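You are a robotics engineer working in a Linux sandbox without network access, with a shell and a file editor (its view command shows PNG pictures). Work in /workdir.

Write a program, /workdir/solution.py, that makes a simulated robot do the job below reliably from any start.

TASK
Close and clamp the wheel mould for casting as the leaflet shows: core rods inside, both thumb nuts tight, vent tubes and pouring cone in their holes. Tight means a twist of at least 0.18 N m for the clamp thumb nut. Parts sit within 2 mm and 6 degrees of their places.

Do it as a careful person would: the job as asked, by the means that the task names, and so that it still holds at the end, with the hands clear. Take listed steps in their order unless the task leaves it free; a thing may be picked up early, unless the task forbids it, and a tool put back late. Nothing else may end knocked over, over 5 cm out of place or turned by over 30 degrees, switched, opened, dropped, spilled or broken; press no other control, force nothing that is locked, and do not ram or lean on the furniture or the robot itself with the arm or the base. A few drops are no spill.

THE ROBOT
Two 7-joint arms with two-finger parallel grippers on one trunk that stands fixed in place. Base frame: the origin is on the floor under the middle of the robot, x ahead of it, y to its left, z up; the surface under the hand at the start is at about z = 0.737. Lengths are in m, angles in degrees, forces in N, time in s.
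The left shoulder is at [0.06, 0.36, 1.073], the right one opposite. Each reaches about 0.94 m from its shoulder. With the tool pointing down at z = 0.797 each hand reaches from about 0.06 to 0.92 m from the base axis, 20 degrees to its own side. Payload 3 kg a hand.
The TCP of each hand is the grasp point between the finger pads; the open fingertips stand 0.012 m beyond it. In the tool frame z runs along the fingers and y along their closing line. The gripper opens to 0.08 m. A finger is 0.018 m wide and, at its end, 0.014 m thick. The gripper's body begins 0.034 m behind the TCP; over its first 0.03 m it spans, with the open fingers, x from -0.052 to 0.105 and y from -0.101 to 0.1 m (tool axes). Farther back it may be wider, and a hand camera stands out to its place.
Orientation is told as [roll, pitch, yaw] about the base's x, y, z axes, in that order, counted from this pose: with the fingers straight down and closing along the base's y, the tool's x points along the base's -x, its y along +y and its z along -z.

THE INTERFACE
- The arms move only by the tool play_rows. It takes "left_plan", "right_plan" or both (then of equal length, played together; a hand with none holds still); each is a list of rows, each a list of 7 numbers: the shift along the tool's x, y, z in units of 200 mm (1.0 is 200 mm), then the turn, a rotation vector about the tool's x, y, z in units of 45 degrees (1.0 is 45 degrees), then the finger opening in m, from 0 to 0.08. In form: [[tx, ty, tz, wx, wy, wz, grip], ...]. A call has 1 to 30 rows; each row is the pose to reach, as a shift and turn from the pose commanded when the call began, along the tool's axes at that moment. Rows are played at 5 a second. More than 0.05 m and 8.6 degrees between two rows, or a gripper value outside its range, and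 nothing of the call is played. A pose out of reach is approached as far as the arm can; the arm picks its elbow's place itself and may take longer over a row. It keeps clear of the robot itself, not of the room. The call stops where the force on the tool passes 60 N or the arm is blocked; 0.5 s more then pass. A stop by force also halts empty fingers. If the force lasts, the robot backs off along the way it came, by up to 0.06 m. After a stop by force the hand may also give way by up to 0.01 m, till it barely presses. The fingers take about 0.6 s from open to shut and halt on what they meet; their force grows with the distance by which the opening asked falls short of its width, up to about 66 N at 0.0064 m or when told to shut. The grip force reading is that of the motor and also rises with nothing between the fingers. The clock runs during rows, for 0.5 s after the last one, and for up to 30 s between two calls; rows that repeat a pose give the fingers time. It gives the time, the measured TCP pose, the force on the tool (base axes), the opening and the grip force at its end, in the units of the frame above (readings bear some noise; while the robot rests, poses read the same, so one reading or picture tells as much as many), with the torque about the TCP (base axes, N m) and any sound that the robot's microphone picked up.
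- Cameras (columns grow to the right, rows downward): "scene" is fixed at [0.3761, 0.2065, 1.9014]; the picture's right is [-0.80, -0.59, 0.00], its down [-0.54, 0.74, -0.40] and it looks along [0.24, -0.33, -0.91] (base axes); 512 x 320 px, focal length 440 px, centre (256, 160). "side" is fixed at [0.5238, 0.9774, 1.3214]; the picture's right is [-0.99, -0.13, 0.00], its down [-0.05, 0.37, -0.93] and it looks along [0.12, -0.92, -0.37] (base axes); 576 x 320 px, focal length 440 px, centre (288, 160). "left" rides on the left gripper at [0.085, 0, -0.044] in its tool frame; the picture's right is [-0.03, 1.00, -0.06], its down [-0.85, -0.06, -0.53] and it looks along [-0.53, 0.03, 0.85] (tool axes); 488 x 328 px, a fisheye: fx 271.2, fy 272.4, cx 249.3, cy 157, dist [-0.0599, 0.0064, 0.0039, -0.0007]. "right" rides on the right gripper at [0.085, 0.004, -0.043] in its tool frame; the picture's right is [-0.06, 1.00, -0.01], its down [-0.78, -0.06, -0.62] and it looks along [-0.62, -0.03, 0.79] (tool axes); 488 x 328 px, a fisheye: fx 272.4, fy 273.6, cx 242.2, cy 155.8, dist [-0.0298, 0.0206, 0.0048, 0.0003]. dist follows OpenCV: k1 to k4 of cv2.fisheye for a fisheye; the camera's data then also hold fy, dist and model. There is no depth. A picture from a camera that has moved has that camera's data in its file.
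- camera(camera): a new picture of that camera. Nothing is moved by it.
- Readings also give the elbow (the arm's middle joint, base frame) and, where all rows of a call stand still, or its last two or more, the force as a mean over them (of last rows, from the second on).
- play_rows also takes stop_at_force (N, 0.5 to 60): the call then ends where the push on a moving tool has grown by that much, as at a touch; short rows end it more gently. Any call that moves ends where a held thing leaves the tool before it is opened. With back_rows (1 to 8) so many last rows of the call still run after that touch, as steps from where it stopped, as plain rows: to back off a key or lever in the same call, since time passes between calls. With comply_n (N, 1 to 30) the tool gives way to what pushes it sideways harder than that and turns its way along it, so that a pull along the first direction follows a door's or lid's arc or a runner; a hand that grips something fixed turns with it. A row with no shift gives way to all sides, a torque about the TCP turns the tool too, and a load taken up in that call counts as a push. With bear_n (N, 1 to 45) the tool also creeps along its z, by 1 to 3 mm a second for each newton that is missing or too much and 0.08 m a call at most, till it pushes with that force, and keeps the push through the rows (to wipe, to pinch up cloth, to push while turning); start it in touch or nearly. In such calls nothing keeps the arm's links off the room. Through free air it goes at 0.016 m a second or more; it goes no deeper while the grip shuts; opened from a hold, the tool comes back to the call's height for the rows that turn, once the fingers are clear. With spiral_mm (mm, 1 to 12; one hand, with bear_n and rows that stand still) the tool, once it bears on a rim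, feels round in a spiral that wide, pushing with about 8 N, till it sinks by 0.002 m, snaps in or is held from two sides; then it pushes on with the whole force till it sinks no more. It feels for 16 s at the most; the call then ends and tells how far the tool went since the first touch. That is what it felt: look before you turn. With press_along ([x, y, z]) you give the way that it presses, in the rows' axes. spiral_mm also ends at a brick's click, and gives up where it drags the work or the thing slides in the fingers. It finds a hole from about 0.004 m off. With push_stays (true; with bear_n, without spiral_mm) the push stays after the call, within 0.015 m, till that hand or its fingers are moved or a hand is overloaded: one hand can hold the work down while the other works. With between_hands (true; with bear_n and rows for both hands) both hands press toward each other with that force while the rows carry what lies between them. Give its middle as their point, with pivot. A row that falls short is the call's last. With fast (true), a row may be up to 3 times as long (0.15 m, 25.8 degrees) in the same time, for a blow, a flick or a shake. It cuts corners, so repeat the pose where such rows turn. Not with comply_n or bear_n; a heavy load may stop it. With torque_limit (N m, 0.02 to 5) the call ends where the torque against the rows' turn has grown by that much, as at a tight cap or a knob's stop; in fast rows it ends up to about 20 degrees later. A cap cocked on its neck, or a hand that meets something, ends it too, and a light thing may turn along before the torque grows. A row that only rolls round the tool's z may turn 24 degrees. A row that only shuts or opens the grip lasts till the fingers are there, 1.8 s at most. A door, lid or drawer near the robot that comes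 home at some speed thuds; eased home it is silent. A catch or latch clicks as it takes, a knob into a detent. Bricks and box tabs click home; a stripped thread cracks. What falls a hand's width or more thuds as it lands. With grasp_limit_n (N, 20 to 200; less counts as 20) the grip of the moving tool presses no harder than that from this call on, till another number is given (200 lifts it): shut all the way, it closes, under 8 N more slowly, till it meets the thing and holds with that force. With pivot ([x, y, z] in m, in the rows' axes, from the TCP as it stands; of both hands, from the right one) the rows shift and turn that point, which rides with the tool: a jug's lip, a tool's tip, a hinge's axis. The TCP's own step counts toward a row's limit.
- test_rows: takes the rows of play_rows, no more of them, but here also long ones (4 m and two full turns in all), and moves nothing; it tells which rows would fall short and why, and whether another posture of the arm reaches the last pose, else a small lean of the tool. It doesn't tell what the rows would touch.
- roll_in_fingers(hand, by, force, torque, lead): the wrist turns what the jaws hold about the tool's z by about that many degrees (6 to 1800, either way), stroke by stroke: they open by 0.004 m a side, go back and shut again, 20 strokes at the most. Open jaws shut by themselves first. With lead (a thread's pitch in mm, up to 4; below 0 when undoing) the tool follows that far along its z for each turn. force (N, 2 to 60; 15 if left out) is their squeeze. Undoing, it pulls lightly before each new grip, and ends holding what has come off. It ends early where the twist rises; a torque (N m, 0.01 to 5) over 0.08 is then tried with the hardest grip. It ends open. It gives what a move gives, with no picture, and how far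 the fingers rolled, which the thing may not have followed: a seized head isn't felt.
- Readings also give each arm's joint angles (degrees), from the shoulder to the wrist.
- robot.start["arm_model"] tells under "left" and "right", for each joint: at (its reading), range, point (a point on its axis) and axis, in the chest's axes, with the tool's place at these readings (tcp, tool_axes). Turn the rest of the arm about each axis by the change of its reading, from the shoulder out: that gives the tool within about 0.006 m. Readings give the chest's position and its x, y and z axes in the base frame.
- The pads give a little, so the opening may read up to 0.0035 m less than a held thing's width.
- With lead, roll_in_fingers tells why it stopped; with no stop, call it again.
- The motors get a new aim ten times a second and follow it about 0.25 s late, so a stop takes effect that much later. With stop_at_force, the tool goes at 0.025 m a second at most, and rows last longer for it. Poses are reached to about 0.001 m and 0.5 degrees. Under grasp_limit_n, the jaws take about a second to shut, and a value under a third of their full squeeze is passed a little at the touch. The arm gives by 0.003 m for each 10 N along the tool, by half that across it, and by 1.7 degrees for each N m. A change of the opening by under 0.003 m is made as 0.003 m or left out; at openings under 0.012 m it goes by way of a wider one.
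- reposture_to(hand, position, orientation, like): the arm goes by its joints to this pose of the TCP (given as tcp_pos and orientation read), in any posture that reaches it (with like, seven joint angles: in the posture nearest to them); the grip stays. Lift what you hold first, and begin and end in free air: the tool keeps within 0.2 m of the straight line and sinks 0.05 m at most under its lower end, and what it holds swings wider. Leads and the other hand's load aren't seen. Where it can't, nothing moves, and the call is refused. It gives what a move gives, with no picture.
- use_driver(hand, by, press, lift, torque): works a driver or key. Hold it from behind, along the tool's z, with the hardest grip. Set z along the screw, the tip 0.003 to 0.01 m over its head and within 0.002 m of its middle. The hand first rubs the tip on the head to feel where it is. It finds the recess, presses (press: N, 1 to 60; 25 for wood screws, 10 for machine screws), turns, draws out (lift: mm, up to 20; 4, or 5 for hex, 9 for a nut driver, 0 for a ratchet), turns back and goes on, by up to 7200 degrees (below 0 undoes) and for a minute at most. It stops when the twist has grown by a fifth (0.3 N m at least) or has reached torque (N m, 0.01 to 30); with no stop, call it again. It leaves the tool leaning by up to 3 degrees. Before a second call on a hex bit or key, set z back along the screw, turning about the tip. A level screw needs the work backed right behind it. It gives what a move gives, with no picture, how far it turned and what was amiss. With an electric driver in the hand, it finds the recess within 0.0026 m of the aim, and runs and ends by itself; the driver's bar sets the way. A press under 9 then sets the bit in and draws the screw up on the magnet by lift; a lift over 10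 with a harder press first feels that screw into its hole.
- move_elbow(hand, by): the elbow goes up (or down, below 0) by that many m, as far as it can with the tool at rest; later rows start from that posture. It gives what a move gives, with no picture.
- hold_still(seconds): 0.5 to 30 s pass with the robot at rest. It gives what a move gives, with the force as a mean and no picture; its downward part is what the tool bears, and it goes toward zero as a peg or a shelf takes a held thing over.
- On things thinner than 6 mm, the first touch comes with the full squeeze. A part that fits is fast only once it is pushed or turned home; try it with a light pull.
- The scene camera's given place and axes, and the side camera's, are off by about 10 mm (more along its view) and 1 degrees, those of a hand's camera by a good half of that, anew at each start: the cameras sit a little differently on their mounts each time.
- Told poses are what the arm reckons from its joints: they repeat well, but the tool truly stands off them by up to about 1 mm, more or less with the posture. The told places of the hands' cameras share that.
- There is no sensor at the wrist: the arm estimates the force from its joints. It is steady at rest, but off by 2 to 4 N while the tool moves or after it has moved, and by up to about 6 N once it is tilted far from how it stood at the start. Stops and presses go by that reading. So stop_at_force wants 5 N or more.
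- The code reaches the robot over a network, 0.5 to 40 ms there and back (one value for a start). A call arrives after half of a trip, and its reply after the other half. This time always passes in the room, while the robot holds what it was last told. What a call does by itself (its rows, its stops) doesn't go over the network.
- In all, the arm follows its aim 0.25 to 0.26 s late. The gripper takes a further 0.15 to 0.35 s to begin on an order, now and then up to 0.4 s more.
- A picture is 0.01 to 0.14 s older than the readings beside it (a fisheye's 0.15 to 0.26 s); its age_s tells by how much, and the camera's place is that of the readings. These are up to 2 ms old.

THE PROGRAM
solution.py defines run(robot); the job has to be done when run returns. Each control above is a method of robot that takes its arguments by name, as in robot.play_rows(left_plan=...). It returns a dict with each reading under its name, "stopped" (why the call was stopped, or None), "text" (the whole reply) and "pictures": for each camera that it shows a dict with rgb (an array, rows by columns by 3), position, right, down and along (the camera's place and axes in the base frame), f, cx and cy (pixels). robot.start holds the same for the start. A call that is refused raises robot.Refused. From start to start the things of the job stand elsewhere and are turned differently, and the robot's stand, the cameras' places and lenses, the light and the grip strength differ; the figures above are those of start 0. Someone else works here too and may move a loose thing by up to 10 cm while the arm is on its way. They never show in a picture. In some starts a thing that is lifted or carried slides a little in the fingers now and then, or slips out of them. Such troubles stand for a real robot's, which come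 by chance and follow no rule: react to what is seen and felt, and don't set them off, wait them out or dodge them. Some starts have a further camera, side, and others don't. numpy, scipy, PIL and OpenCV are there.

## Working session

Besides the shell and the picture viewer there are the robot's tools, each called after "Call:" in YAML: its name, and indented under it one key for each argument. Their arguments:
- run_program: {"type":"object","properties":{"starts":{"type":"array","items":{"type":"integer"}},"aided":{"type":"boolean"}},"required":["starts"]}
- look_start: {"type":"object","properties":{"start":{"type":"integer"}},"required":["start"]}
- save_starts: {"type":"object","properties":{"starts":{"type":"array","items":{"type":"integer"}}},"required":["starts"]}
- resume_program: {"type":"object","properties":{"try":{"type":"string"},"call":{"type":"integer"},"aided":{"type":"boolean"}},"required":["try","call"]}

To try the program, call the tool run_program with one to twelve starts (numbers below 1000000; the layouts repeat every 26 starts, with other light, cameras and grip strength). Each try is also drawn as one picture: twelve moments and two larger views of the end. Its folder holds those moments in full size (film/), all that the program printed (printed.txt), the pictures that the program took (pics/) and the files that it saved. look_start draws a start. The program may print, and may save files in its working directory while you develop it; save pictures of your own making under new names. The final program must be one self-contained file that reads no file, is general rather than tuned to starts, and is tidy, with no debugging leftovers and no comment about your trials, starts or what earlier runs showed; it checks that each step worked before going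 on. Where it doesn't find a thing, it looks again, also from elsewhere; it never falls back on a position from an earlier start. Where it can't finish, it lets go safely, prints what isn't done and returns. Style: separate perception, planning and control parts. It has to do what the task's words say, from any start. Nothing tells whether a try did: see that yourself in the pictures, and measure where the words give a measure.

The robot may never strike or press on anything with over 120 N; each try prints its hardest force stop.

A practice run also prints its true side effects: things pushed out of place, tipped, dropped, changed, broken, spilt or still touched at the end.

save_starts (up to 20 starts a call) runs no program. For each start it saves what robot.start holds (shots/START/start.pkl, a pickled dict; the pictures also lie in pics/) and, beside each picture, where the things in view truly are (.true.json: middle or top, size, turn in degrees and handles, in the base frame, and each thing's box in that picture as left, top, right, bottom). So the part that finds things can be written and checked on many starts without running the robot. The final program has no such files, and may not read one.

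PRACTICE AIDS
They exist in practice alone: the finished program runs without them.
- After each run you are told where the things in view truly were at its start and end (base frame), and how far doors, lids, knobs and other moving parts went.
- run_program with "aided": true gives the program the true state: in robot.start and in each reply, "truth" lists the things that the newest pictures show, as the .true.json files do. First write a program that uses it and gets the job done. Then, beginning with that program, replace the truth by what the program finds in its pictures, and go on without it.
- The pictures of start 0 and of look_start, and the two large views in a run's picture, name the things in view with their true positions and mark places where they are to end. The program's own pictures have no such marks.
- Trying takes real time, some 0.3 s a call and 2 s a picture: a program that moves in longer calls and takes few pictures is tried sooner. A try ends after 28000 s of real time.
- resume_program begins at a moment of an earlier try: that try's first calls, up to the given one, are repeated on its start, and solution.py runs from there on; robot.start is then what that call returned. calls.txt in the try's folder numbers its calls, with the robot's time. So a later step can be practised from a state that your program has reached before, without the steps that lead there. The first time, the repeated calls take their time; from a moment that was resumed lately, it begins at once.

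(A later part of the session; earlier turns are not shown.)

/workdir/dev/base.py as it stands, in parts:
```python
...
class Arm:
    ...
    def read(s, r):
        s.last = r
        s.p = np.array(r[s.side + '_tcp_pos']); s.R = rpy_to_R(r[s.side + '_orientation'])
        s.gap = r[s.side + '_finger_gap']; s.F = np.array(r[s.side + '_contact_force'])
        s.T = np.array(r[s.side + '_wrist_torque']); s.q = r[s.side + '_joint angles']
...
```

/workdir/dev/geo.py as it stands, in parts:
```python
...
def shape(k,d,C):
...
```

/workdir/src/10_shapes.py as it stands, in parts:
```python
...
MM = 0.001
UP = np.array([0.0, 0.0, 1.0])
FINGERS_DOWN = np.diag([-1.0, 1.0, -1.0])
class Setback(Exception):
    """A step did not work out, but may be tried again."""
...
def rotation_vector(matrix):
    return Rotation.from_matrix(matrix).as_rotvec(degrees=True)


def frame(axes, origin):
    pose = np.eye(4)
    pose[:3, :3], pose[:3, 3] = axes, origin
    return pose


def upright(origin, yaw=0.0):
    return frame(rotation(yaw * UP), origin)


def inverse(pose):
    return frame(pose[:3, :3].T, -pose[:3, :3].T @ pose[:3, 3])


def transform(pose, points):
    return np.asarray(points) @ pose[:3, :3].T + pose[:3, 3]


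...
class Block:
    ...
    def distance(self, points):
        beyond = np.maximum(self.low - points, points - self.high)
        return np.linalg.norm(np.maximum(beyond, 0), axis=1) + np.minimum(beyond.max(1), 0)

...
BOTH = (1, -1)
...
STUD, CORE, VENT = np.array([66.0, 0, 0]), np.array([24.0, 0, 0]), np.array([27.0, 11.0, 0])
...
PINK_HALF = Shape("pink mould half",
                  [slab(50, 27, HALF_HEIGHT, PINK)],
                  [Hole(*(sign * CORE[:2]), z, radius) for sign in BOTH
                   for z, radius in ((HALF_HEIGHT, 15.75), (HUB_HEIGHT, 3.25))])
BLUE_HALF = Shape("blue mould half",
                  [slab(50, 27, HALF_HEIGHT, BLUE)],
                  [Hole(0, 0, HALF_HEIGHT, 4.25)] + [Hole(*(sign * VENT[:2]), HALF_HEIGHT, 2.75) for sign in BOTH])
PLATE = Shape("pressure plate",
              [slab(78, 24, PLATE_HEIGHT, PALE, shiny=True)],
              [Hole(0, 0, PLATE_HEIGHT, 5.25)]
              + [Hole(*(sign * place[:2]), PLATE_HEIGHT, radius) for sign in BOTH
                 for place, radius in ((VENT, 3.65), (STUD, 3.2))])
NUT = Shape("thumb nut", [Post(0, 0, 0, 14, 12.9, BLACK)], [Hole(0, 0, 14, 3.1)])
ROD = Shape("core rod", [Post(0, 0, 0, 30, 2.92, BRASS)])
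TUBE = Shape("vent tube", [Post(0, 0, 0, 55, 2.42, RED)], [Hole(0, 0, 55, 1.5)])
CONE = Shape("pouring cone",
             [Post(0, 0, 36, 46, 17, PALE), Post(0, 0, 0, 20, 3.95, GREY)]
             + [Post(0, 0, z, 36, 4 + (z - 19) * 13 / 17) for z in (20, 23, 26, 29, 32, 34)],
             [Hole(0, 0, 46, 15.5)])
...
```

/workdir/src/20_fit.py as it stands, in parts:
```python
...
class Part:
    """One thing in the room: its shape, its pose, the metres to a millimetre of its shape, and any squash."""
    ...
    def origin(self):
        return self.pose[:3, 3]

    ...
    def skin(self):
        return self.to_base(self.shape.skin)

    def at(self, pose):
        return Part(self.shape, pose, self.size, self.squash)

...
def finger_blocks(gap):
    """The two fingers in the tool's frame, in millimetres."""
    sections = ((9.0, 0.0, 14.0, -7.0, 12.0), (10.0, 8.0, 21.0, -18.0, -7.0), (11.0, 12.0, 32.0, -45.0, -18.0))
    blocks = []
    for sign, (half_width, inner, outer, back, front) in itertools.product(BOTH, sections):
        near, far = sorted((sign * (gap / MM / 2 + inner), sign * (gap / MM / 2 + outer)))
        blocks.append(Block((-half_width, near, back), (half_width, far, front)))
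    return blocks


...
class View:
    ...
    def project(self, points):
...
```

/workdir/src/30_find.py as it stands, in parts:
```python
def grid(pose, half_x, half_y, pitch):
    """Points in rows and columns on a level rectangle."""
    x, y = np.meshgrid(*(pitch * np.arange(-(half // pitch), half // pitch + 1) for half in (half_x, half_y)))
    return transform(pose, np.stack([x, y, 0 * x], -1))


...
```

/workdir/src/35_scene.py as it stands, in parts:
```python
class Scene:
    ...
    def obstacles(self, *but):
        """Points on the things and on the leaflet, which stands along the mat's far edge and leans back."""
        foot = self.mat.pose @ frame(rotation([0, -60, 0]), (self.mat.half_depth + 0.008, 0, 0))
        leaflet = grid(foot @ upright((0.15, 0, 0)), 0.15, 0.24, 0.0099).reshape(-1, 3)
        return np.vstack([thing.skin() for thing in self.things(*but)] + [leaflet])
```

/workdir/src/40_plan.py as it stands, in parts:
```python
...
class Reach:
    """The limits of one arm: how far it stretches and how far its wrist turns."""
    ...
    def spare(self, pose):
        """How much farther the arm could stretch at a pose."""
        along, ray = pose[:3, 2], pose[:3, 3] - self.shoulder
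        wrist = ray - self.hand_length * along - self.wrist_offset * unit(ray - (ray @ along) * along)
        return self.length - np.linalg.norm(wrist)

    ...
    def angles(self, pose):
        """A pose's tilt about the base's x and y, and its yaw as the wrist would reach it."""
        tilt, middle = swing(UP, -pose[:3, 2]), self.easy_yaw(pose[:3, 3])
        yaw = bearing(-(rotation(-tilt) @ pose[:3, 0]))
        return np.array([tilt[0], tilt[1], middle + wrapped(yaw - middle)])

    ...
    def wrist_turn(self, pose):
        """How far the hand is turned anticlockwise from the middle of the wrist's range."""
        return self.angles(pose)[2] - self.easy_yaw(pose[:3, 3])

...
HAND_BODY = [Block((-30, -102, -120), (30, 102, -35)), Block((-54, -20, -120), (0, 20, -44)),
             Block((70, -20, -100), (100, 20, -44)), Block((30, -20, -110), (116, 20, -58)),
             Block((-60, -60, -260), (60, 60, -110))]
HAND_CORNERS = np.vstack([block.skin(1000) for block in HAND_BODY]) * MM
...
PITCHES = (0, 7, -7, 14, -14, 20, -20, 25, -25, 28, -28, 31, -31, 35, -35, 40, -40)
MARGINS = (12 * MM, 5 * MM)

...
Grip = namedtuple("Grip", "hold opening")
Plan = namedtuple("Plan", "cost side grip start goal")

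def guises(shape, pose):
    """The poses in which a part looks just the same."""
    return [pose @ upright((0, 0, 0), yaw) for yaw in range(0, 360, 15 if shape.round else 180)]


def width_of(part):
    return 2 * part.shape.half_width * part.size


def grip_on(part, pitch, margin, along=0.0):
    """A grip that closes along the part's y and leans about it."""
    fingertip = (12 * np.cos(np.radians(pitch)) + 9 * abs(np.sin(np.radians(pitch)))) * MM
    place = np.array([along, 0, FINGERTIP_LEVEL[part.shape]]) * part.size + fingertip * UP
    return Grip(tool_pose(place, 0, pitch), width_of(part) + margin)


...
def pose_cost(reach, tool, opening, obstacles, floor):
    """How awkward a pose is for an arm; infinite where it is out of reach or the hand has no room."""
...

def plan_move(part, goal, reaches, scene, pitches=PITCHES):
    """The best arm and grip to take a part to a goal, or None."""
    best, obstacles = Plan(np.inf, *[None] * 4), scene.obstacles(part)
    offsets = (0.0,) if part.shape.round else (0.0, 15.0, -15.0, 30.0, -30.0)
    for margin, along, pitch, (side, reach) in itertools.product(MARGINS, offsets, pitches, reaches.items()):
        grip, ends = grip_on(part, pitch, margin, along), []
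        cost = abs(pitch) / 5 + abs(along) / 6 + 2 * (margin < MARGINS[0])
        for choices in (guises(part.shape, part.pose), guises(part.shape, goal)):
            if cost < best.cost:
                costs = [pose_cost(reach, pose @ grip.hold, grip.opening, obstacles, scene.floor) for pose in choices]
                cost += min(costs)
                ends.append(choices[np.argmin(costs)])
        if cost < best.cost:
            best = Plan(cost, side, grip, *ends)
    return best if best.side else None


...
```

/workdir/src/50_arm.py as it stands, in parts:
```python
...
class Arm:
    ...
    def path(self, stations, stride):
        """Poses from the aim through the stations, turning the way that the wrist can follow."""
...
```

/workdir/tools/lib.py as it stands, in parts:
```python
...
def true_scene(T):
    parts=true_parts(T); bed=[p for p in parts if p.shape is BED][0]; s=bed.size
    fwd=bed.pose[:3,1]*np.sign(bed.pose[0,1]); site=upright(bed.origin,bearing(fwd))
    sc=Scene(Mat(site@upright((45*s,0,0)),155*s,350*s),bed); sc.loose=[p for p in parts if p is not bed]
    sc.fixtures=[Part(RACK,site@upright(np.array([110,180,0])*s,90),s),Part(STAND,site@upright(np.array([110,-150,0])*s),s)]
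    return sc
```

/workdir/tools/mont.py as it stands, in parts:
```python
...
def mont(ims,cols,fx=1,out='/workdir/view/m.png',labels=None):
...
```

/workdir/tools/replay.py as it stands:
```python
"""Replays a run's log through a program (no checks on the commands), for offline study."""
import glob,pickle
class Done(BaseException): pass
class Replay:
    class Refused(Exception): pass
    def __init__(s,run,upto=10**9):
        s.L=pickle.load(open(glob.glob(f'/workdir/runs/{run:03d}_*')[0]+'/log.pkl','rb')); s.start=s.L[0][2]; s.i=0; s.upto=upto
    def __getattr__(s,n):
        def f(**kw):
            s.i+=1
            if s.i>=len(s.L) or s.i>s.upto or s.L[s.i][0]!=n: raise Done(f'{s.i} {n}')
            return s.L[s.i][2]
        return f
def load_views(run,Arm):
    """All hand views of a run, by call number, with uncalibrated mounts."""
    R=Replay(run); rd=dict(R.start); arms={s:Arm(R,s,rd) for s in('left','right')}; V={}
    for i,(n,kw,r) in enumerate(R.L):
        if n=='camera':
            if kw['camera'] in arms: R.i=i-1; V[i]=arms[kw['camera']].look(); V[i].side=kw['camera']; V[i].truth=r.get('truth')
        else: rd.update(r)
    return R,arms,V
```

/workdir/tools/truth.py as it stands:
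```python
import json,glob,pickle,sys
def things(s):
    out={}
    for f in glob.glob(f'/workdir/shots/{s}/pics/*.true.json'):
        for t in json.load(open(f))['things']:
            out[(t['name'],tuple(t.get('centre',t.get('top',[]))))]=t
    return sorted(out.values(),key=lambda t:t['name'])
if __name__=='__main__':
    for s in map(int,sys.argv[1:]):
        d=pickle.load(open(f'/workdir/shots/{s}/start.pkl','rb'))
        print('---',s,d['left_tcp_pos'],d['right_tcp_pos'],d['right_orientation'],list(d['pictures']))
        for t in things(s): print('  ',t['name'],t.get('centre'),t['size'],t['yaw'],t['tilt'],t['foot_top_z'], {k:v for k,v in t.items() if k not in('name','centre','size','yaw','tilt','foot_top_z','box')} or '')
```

```bash
cd /workdir && cat tools/mont.py && python3 -c "
import sys; sys.path.insert(0,'tools')
from mont import mont
import pickle
ims=[]
for s in (4,6):
    d=pickle.load(open(f'shots/{s}/start.pkl','rb'))
    ims.append(d['pictures']['scene']['rgb'][20:240,90:430])
mont(ims,2,2.2)
" && python3 tools/truth.py 4 6
```

```text
import sys,pickle,cv2,numpy as np
def mont(ims,cols,fx=1,out='/workdir/view/m.png',labels=None):
    h=max(i.shape[0] for i in ims); w=max(i.shape[1] for i in ims)
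    o=[]
    for k,i in enumerate(ims):
        if i.ndim==2: i=cv2.cvtColor(i,cv2.COLOR_GRAY2RGB)
        i=cv2.copyMakeBorder(np.ascontiguousarray(i),0,h-i.shape[0],0,w-i.shape[1],0)
        if fx!=1: i=cv2.resize(i,None,fx=fx,fy=fx,interpolation=cv2.INTER_CUBIC if fx>1 else cv2.INTER_AREA)
        if labels: cv2.putText(i,str(labels[k]),(4,14),0,0.45,(255,255,0),1)
        o.append(i)
    while len(o)%cols: o.append(o[0]*0)
    cv2.imwrite(out,np.vstack([np.hstack(o[i:i+cols]) for i in range(0,len(o),cols)])[:,:,::-1])
if __name__=='__main__':
    L=pickle.load(open(sys.argv[1]+'/log.pkl','rb'))
    idx=eval(sys.argv[2]); cols=int(sys.argv[3]); fx=float(sys.argv[4])
    crop=eval(sys.argv[5]) if len(sys.argv)>5 else (0,328,0,488)
    mont([L[i]['pic']['rgb'][::-1,::-1][crop[0]:crop[1],crop[2]:crop[3]] for i in idx],cols,fx,labels=[f"{i} {L[i]['tag']}" for i in idx])
--- 4 [0.5012, 0.2855, 1.0895] [0.5624, -0.185, 0.9934] [0.0, 0.0, 0.0] ['scene', 'right', 'left', 'side']
   blue mould half [0.72, -0.157, 0.757] [0.097, 0.053, 0.018] 62.0 0 [0.748, 0.766] 
   brass core rod [0.777, 0.301, 0.765] [0.006, 0.006, 0.029] -51.0 0 [0.75, 0.78] 
   brass core rod [0.782, 0.258, 0.765] [0.006, 0.006, 0.029] 88.0 0 [0.75, 0.78] 
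   clamp bed [0.7, 0.047, 0.778] [0.166, 0.082, 0.059] -83.0 0 [0.748, 0.808] 
   clamp thumb nut [0.878, -0.079, 0.755] [0.025, 0.025, 0.014] 40.0 0 [0.748, 0.762] 
   clamp thumb nut [0.782, -0.278, 0.755] [0.025, 0.025, 0.014] -76.0 0 [0.748, 0.762] 
   pink mould half [0.637, 0.218, 0.759] [0.097, 0.053, 0.021] -19.0 0 [0.748, 0.769] 
   pouring cone [0.792, -0.082, 0.771] [0.033, 0.033, 0.045] 92.0 0 [0.748, 0.793] 
   pressure plate [0.792, 0.045, 0.752] [0.152, 0.047, 0.008] -86.0 0 [0.748, 0.756] 
   teal project board [0.743, 0.052, 0.752] [0.682, 0.302, 0.024] -83.0 0 [0.74, 0.764] 
   vent tube [0.788, 0.214, 0.777] [0.005, 0.005, 0.054] 170.0 0 [0.75, 0.804] 
   vent tube [0.793, 0.171, 0.777] [0.005, 0.005, 0.054] 88.0 0 [0.75, 0.804] 
--- 6 [0.4728, 0.3093, 0.9918] [0.5414, -0.1446, 1.0378] [-0.1, -0.1, -0.1] ['scene', 'right', 'left', 'side']
   blue mould half [0.611, -0.143, 0.761] [0.099, 0.054, 0.018] -61.0 0 [0.752, 0.77] 
   brass core rod [0.691, 0.264, 0.769] [0.006, 0.006, 0.03] -172.0 0 [0.754, 0.784] 
   brass core rod [0.673, 0.208, 0.767] [0.006, 0.006, 0.03] -154.0 0 [0.752, 0.782] 
   clamp bed [0.598, 0.01, 0.782] [0.169, 0.083, 0.06] -86.0 0 [0.752, 0.812] 
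   clamp thumb nut [0.765, -0.183, 0.759] [0.026, 0.026, 0.014] -110.0 0 [0.752, 0.766] 
   clamp thumb nut [0.595, -0.308, 0.759] [0.026, 0.026, 0.014] -63.0 0 [0.752, 0.766] 
   pink mould half [0.574, 0.235, 0.763] [0.099, 0.054, 0.021] -125.0 0 [0.752, 0.773] 
   pouring cone [0.663, 0.145, 0.775] [0.034, 0.034, 0.046] 98.0 0 [0.752, 0.797] 
   pressure plate [0.68, 0.005, 0.756] [0.155, 0.048, 0.008] -84.0 0 [0.752, 0.76] 
   teal project board [0.642, 0.012, 0.755] [0.694, 0.307, 0.025] -86.0 0 [0.743, 0.768] 
   vent tube [0.696, 0.175, 0.781] [0.005, 0.005, 0.055] -94.0 0 [0.754, 0.808] 
   vent tube [0.699, 0.13, 0.781] [0.005, 0.005, 0.055] 61.0 0 [0.754, 0.808] 
```

View /workdir/view/m.png

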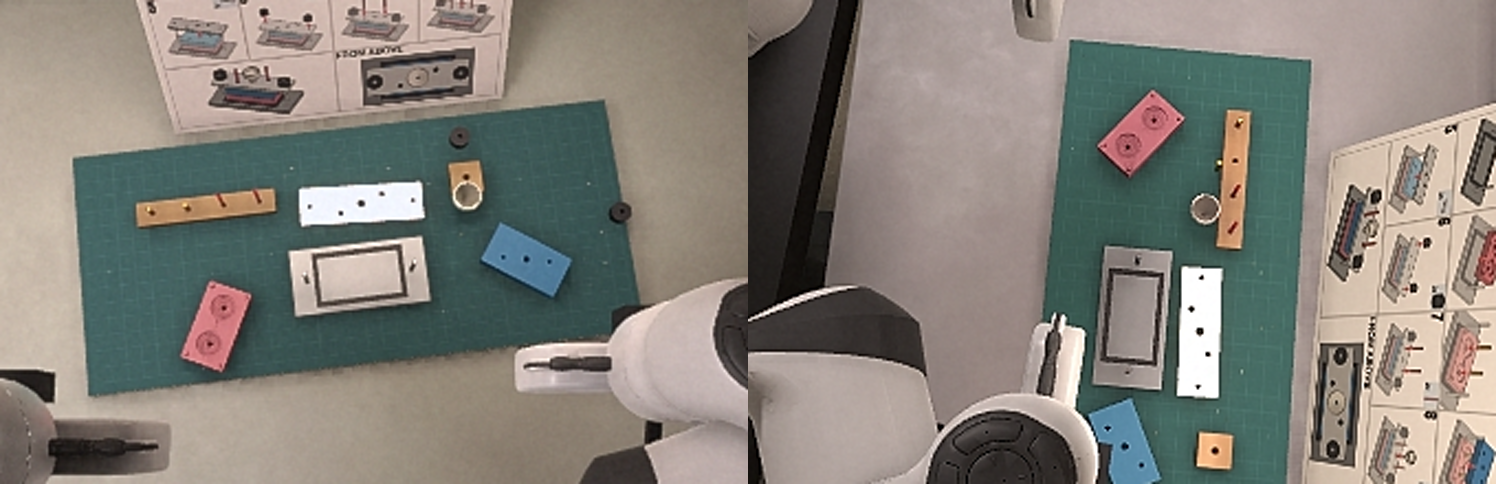

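```bash
cd /workdir && cat > dev/t8.py <<'E'
exec(open('/workdir/tools/lib.py').read())
from truth import things
def why(st,sel,pre):
    d=pickle.load(open(f'shots/{st}/start.pkl','rb')); sc=true_scene(things(st)); bed=sc.bed; s=bed.size
    R={k:Reach(d,k) for k in('left','right')}
    for sh,pl in [(PINK_HALF,10.5*UP)]+[(ROD,k*CORE+13.5*UP) for k in BOTH]+[(BLUE_HALF,28.5*UP),(PLATE,46.5*UP)][:pre]:
        p=[p for p in sc.loose if p.shape is sh][0]; sc.loose.remove(p); p.pose=bed.pose@upright(pl*s); sc.mould.append(p)
    p=sel(sc); ob=sc.obstacles(p)
    print(R['right'].length,R['right'].hand_length,R['right'].wrist_offset,R['right'].shoulder)
    for pitch in (0,14,20,25,28,31,35,40,45):
        g=grip_on(p,pitch,5*MM)
        for side,r in R.items():
            for pose in guises(p.shape,p.pose):
                t=pose@g.hold
                if r.spare(t)>-0.01 and abs(r.wrist_turn(t))<130:
                    o=ob[np.linalg.norm((ob-t[:3,3])[:,:2],axis=1)<.22]
                    loc=transform(inverse(t),np.vstack([o-rise*UP for rise in (0,.02,.05)]))/MM
                    print(pitch,side,round(r.angles(t)[2]),'spare',round(r.spare(t)/MM),round(r.wrist_turn(t)),np.array([b.distance(loc).min() for b in HAND_BODY+finger_blocks(g.opening)]).round(0),round((transform(t,HAND_CORNERS)[:,2].min()-sc.floor)/MM))
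why(4,lambda sc:max([p for p in sc.loose if p.shape is NUT],key=lambda p:p.origin[0]),2)
why(6,lambda sc:[p for p in sc.loose if p.shape is PLATE][0],1)
E
python3 dev/t8.py
```

```text
0.719357380810458 0.20701123 0.08799341830964919 [ 0.06 -0.36  1.07]
20 right 40 spare -10 -19 [ 9. 40. 19. 18. 56. 11.  8. 15. 18. 28. 30.] 24
20 right 10 spare -7 -49 [ 24.  43. -15.  -3.  55.  23.  22.  23.  25.  25.  26.] 24
20 right 25 spare -7 -34 [19. 40. -2.  2. 55. 17. 16. 18. 23. 31. 33.] 24
25 right 40 spare 0 -19 [ 5. 43. 16. 17. 50. 11.  7. 14. 18. 29. 32.] 15
25 right 55 spare -8 -4 [-6. 43. 31. 34. 57.  7.  4. 14. 15. 23. 24.] 15
25 right -5 spare -1 -64 [ 21.  44. -13. -10.  47.  25.  27.  29.  19.  18.  19.] 15
25 right 10 spare 4 -49 [ 21.  45. -13. -10.  47.  23.  21.  22.  25.  24.  25.] 15
25 right 25 spare 4 -34 [15. 43. -0. -2. 47. 16. 15. 16. 23. 30. 32.] 15
28 right 40 spare 5 -19 [ 3. 42. 14. 17. 47. 10.  7. 13. 19. 30. 33.] 10
28 right 55 spare -3 -4 [-7. 41. 30. 34. 54.  7.  4. 13. 16. 24. 24.] 10
28 right -20 spare -6 -79 [13. 42. -3. -4. 43. 20. 32. 36. 12. 11. 14.] 10
28 right -5 spare 4 -64 [ 18.  42. -11. -13.  42.  25.  27.  28.  19.  17.  18.] 10
28 right 10 spare 9 -49 [ 18.  43. -11. -13.  42.  23.  21.  21.  25.  23.  24.] 10
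28 right 25 spare 9 -34 [13. 42. -2. -3. 43. 16. 15. 15. 23. 30. 31.] 10
31 right 40 spare 10 -19 [ 0. 40. 12. 16. 43. 10.  7. 12. 19. 30. 33.] 4
31 right 55 spare 1 -4 [-9. 40. 29. 33. 52.  7.  3. 12. 16. 24. 25.] 4
31 right -20 spare -2 -79 [10. 40. -2. -4. 38. 20. 33. 35. 12. 10. 13.] 4
31 right -5 spare 9 -64 [ 15.  41. -13. -17.  37.  25.  26.  27.  19.  17.  17.] 4
31 right 10 spare 14 -49 [ 15.  41. -12. -15.  37.  23.  20.  20.  24.  23.  23.] 4
31 right 25 spare 14 -34 [10. 41. -2. -3. 38. 16. 14. 14. 23. 29. 31.] 4
35 right 40 spare 15 -19 [-3. 37. 11. 16. 40. 10.  6. 11. 19. 31. 34.] -3
35 right 55 spare 6 -4 [-11.  38.  29.  31.  49.   6.   3.  11.  16.  25.  26.] -3
35 right -20 spare 3 -79 [ 6. 38. -2. -4. 33. 20. 32. 34. 12. 10. 11.] -3
35 right -5 spare 14 -64 [ 11.  39. -13. -20.  31.  25.  25.  26.  19.  16.  15.] -3
35 right 10 spare 19 -49 [ 11.  39. -12. -19.  31.  22.  19.  19.  24.  21.  22.] -3
35 right 25 spare 19 -34 [ 6. 38. -2. -3. 33. 16. 13. 13. 23. 28. 30.] -3
40 right 40 spare 20 -19 [-8. 33. 11. 14. 35. 10.  5.  9. 20. 32. 36.] -13
40 right 55 spare 11 -4 [-14.  36.  29.  28.  46.   6.   2.   9.  17.  26.  27.] -13
40 right 70 spare -6 11 [-13.  36.  45.  38.  60.   4.   1.   9.  15.  22.  20.] -13
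40 right -20 spare 8 -79 [ 1. 33. -0. -6. 27. 21. 31. 33. 12.  9.  9.] -13
40 right -5 spare 19 -64 [  5.  35. -10. -20.  24.  26.  24.  24.  19.  14.  14.] -13
40 right 10 spare 24 -49 [  5.  35. -10. -19.  24.  22.  17.  17.  24.  20.  20.] -13
40 right 25 spare 24 -34 [ 1. 32.  0. -3. 28. 15. 12. 11. 24. 27. 28.] -13
45 right 40 spare 24 -19 [-13.  30.  10.  10.  31.  10.   4.   7.  20.  33.  35.] -23
45 right 55 spare 15 -4 [-16.  33.  28.  24.  43.   6.   1.   7.  17.  27.  28.] -23
45 right 70 spare -3 11 [-16.  33.  44.  35.  59.   4.   1.   7.  15.  21.  20.] -23
45 right -35 spare -8 -94 [-12.  29.   7.  -4.  21.  18.  29.  31.   7.   1.   7.] -23
45 right -20 spare 12 -79 [ -4.  27.  -1. -13.  23.  21.  30.  31.  12.   7.   7.] -23
45 right -5 spare 23 -64 [ -0.  30. -12. -20.  19.  26.  23.  23.  19.  13.  12.] -23
45 right 10 spare 26 -49 [ -1.  29. -11. -20.  19.  22.  16.  15.  24.  19.  19.] -23
45 right 25 spare 26 -34 [-5. 27. -0. -3. 23. 15. 10.  9. 24. 26. 27.] -23
0.7193120085255356 0.20700956 0.08798776386332362 [ 0.06 -0.36  1.07]
0 left -84 spare 85 -14 [ 3. 37. 23. 19. 66. 67. 75. 74.  0.  6. -4.] 49
0 right 96 spare 80 26 [ 3. 35. 46. 44. 66.  0.  6. -4. 67. 75. 74.] 49
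14 left -84 spare 109 -14 [-3. 36. 13. -1. 50. 67. 75. 74.  0.  5. -4.] 34
14 right 96 spare 97 26 [-3. 37. 21. 28. 57. -0.  5. -4. 66. 76. 73.] 34
20 left -84 spare 118 -14 [-6. 36.  7. -9. 44. 67. 75. 73.  0.  4. -4.] 23
20 right 96 spare 102 26 [-6. 37. 12. 15. 54. -0.  4. -3. 66. 76. 72.] 23
25 left -84 spare 123 -14 [ -8.  36.   0. -16.  39.  67.  75.  73.   0.   4.  -4.] 14
25 right 96 spare 105 26 [-8. 37.  7.  4. 52. -0.  4. -3. 66. 76. 72.] 14
28 left -84 spare 126 -14 [ -9.  35.  -4. -18.  33.  67.  75.  73.   0.   3.  -4.] 8
28 right 96 spare 107 26 [-8. 37.  5. -2. 51. -0.  3. -3. 66. 76. 72.] 8
31 left -84 spare 129 -14 [-11.  35.  -9. -18.  26.  67.  75.  72.   0.   3.  -4.] 3
31 right 96 spare 109 26 [-11.  36.   2.  -6.  49.  -0.   3.  -3.  66.  76.  71.] 3
35 left -84 spare 132 -14 [-12.  34. -10. -20.  18.  67.  75.  71.   0.   2.  -5.] -5
35 right 96 spare 110 26 [-15.  36.  -3. -13.  48.  -0.   2.  -3.  66.  76.  71.] -5
40 left -84 spare 135 -14 [-16.  34. -11. -18.   7.  67.  75.  68.   0.   1.  -5.] -14
40 right 96 spare 111 26 [-20.  36.  -9. -17.  47.  -0.   1.  -3.  66.  75.  70.] -14
45 left -84 spare 137 -14 [-18.  34. -12. -20.  -3.  67.  75.  64.   0.   1.  -5.] -24
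45 right 96 spare 111 26 [-22.  36. -14. -17.  36.  -0.   1.  -3.  66.  75.  70.] -24
```

```bash
cd /workdir && cat > dev/t9.py <<'E'
exec(open('/workdir/tools/lib.py').read())
from replay import load_views
R,arms,V=load_views(13,Arm)
ks=list(V); print([(k,V[k].side[0]) for k in ks])
ims=[]
for k in (ks[1],ks[8],ks[19],ks[28]):
    v=V[k]; im=v.image.astype('u1').copy()
    for b in v.fingers:
        c=b.skin(1000)*MM
        for p,q in itertools.combinations(c,2):
            if (np.abs(p-q)>1e-9).sum()==1:
                cv2.polylines(im,[np.int32(v.project(transform(v.tool,np.linspace(p,q,8)))*16)],False,(255,255,0),1,cv2.LINE_AA,4)
    ims.append(im[::-1,::-1][:170])
mont(ims,2,1.5)
E
python3 dev/t9.py
```

```text
[(3, 'l'), (5, 'l'), (7, 'l'), (9, 'l'), (11, 'l'), (13, 'l'), (15, 'l'), (18, 'r'), (20, 'r'), (22, 'r'), (24, 'r'), (26, 'r'), (28, 'r'), (30, 'r'), (33, 'l'), (35, 'l'), (37, 'l'), (39, 'l'), (43, 'l'), (47, 'l'), (49, 'l'), (55, 'l'), (58, 'l'), (60, 'l'), (62, 'l'), (64, 'l'), (66, 'l'), (70, 'l'), (74, 'l'), (76, 'l'), (80, 'l'), (83, 'l'), (85, 'l'), (87, 'l'), (89, 'l'), (91, 'l'), (95, 'l'), (99, 'l'), (101, 'l'), (105, 'l'), (115, 'l'), (121, 'l'), (124, 'l'), (126, 'l'), (128, 'l'), (130, 'l'), (132, 'l'), (137, 'l'), (141, 'l'), (143, 'l'), (157, 'l'), (160, 'l'), (163, 'r'), (165, 'r'), (167, 'r'), (169, 'r'), (175, 'r'), (179, 'r'), (181, 'r'), (188, 'r'), (191, 'r'), (194, 'l'), (196, 'l'), (198, 'l'), (200, 'l'), (205, 'l'), (209, 'l'), (211, 'l'), (223, 'l'), (225, 'l'), (227, 'l'), (229, 'l'), (232, 'l'), (235, 'r'), (237, 'r'), (239, 'r'), (241, 'r'), (246, 'r'), (250, 'r'), (252, 'r'), (260, 'r'), (262, 'r'), (264, 'r'), (266, 'r'), (269, 'r'), (272, 'l'), (274, 'l'), (276, 'l'), (278, 'l'), (283, 'l'), (287, 'l'), (289, 'l'), (303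, 'l'), (306, 'l'), (308, 'l'), (310, 'l'), (312, 'l'), (314, 'l'), (320, 'l'), (324, 'l'), (326, 'l'), (335, 'l'), (338, 'l'), (341, 'r'), (343, 'r'), (345, 'r'), (347, 'r'), (352, 'r'), (356, 'r'), (358, 'r'), (372, 'r'), (380, 'r'), (386, 'r'), (400, 'r'), (403, 'r')]
```

View /workdir/view/m.png

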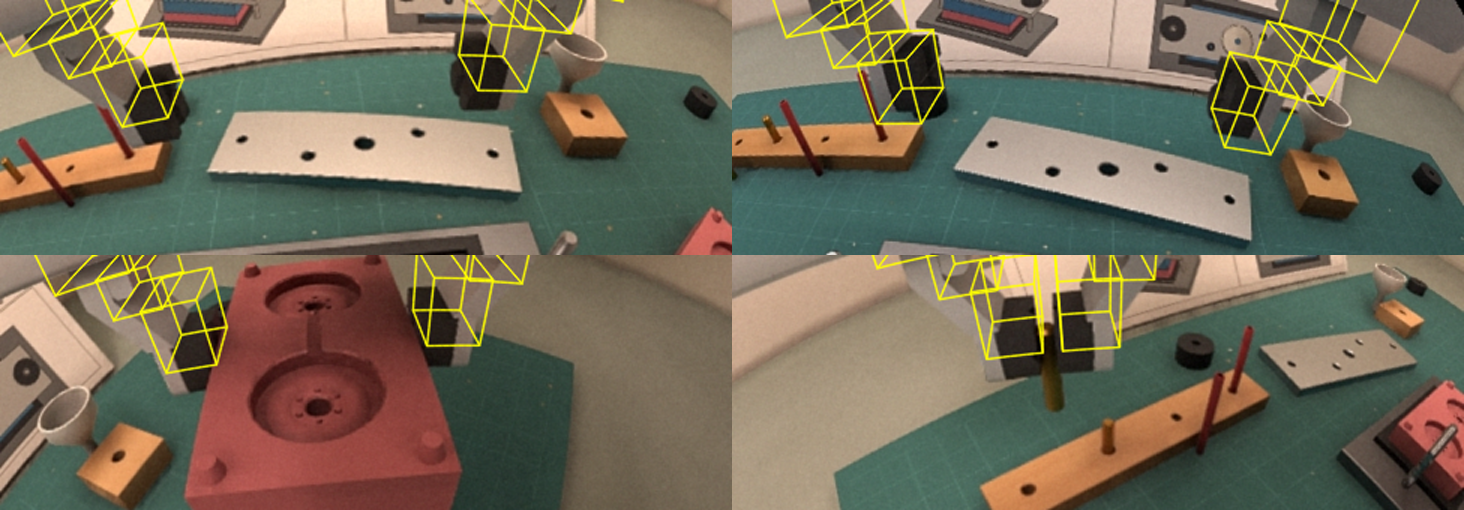

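```bash
cd /workdir && python3 - <<'E'
import re
p='src/20_fit.py'; s=open(p).read()
s=s.replace("(11.0, 12.0, 32.0, -45.0, -18.0)","(11.0, 11.0, 26.5, -45.0, -18.0)").replace("(10.0, 8.0, 21.0, -18.0, -7.0)","(9.5, 7.0, 22.0, -18.0, -7.0)")
open(p,'w').write(s)
p='src/40_plan.py'; s=open(p).read()
i=s.index('def plan_move')
s=s[:i]+'''def plan_move(part, goals, reaches, obstacles, floor, pitches=PITCHES):
    """The best arm and grip to take a part to one of the goals, or None."""
    best = Plan(np.inf, *[None] * 5)
    offsets = (0.0,) if part.shape.round else (0.0, 15.0, -15.0, 30.0, -30.0)
    starts, goals = guises(part.shape, part.pose), [pose for goal in goals for pose in guises(part.shape, goal)]
    for margin, along, pitch, (side, reach) in itertools.product(MARGINS, offsets, pitches, reaches.items()):
        grip, ends = grip_on(part, pitch, margin, along), []
        cost = abs(pitch) / 5 + abs(along) / 6 + 2 * MARGINS.index(margin)
        for choices in (starts, goals):
            if cost < best.cost:
                costs = [pose_cost(reach, pose @ grip.hold, grip.opening, obstacles, floor) for pose in choices]
                cost += min(costs)
                ends.append(choices[np.argmin(costs)])
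        if cost < best.cost:
            best = Plan(cost, side, part, grip, *ends)
    return best if best.side else None


def free_spots(part, scene):
    """Poses on the near half of the mat in which a part can be put down, those next to the bed first."""
    mat = scene.mat
    spots = grid(mat.pose @ upright((-0.35 * mat.half_depth, 0, 0)), 0.065, mat.half_length - 0.07, 0.03).reshape(-1, 3)
    obstacles = scene.obstacles(part)[::3, :2]
    room = np.array([np.linalg.norm(obstacles - spot[:2], axis=1).min() for spot in spots])
    room = np.minimum(room - part.shape.half_length * part.size, 0.05)
    order = np.argsort(np.linalg.norm(spots - scene.bed.origin, axis=1) - 5 * room)
    return [frame(mat.pose[:3, :3], spot) for spot in spots[order][room[order] > 0.012][:16]]


def plan_step(parts, goal, reaches, scene):
    """The next move toward getting one of some like parts to a goal, and whether that move ends there.

    Where no grip serves both ends, the part is first put down on a free spot, or else a neighbour is.
    """
    def direct(part, *ignored):
        pitches = (0,) if part.shape is NUT else PITCHES
        return plan_move(part, [goal], reaches, scene.obstacles(part, *ignored), scene.floor, pitches)

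    def aside(part, spots, *ignored):
        return spots and plan_move(part, spots, reaches, scene.obstacles(part, *ignored), scene.floor)

    plans = [plan for plan in map(direct, parts) if plan]
    if plans:
        return min(plans, key=lambda plan: plan.cost), True
    for part in parts:
        stages = list(itertools.islice((spot for spot in free_spots(part, scene) if direct(part.at(spot), part)), 4))
        plan = aside(part, stages)
        for other in scene.loose:
            near = 0 < np.linalg.norm(other.origin - part.origin) < 0.16
            if not plan and near and aside(part, stages, other):
                spots = [spot for spot in free_spots(other, scene) if np.linalg.norm(spot[:3, 3] - part.origin) > 0.16]
                plan = aside(other, spots[:4])
        if plan:
            return plan, False
    raise Setback(f"there is no room to take the {parts[0].shape.name}")
'''
s=s.replace("MARGINS = (12 * MM, 5 * MM)","MARGINS = (12 * MM, 6 * MM, 3.5 * MM)").replace('"cost side grip start goal"','"cost side part grip start goal"').replace("range(0, 360, 15 if","range(0, 360, 8 if")
open(p,'w').write(s)
E
cat > dev/t7.py <<'E'
exec(open('/workdir/tools/lib.py').read())
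from truth import things
for st in eval(sys.argv[1]):
    d=pickle.load(open(f'shots/{st}/start.pkl','rb')); sc=true_scene(things(st)); bed=sc.bed; s=bed.size
    R={k:Reach(d,k) for k in('left','right')}; out=[]; t0=time.time()
    for sh,pl in [(PINK_HALF,10.5*UP)]+[(ROD,k*CORE+13.5*UP) for k in BOTH]+[(BLUE_HALF,28.5*UP),(PLATE,46.5*UP)]+[(NUT,k*STUD+60*UP) for k in BOTH]+[(TUBE,k*VENT+36*UP) for k in BOTH]+[(CONE,36*UP)]:
        c=[p for p in sc.loose if p.shape is sh]; goal=bed.pose@upright(pl*s)
        if not c: sc.mould.append(Part(sh,goal,s)); continue
        for k in range(4):
            try: P,fin=plan_step(c,goal,R,sc)
            except Setback: out.append(f'{sh.name} NONE'); p=c[0]; break
            p=P.part
            if not fin or P.cost>3.5: out.append(f"{'' if fin else 'STAGE '}{p.shape.name.split()[-1]} {P.side[0]} c{P.cost:.1f} p{-rotation_vector(P.grip.hold[:3,:3]@FINGERS_DOWN)[1]:.0f} a{P.grip.hold[0,3]/MM:.0f} m{(P.grip.opening-width_of(p))/MM:.0f}")
            p.pose=P.goal
            if fin: break
        sc.loose.remove(p); p.pose=goal; sc.mould.append(p)
    print(st,round(time.time()-t0),*out,sep=' | ',flush=True)
E
(python3 dev/t7.py 'range(0,13)' > /tmp/a.txt &  python3 dev/t7.py 'list(range(13,26))+[30,32]' > /tmp/b.txt; wait); cat /tmp/a.txt /tmp/b.txt
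```

```text
0 | 3 | rod l c6.2 p7 a0 m12
1 | 6 | half l c6.1 p-0 a14 m12 | plate l c3.9 p-0 a0 m12 | STAGE nut l c3.3 p7 a0 m12
2 | 1 | plate l c5.1 p-0 a14 m12
3 | 6 | STAGE nut r c2.6 p7 a0 m12
4 | 5 | plate l c6.4 p-0 a-15 m12 | STAGE nut r c7.9 p28 a0 m12
5 | 3
6 | 6 | plate l c11.5 p-0 a0 m4
7 | 3
8 | 5 | half l c7.2 p-7 a15 m12 | STAGE nut r c5.4 p20 a0 m12
9 | 3
10 | 3
11 | 8 | STAGE nut r c2.6 p7 a0 m12
12 | 5 | half r c4.3 p7 a0 m12 | plate r c3.6 p-0 a0 m12 | STAGE nut l c3.1 p7 a0 m12
13 | 4 | half r c7.4 p-0 a30 m12 | plate l c3.5 p-0 a0 m12
14 | 4 | plate l c4.5 p-0 a0 m12
15 | 3 | plate r c4.1 p-0 a0 m12
16 | 5 | half r c5.7 p14 a0 m12
17 | 3 | plate r c3.8 p-0 a0 m12
18 | 6 | plate r c13.1 p20 a-29 m12 | STAGE nut r c2.6 p7 a0 m12 | cone r c5.5 p20 a0 m12
19 | 2
20 | 3
21 | 4 | plate r c3.5 p-0 a0 m12 | STAGE nut r c2.5 p7 a0 m12
22 | 6 | half l c3.7 p-0 a0 m12 | STAGE nut r c3.2 p7 a0 m12
23 | 4 | plate r c3.5 p-0 a0 m12 | cone r c8.3 p31 a0 m12
24 | 3
25 | 5 | half l c3.9 p7 a0 m12 | rod l c4.5 p7 a0 m12 | plate r c8.9 p7 a-14 m12 | tube l c3.8 p7 a0 m12 | cone r c4.8 p14 a0 m12
30 | 5 | plate l c6.4 p-0 a-15 m12 | STAGE nut r c7.9 p28 a0 m12
32 | 6 | plate l c11.5 p-0 a0 m4
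```

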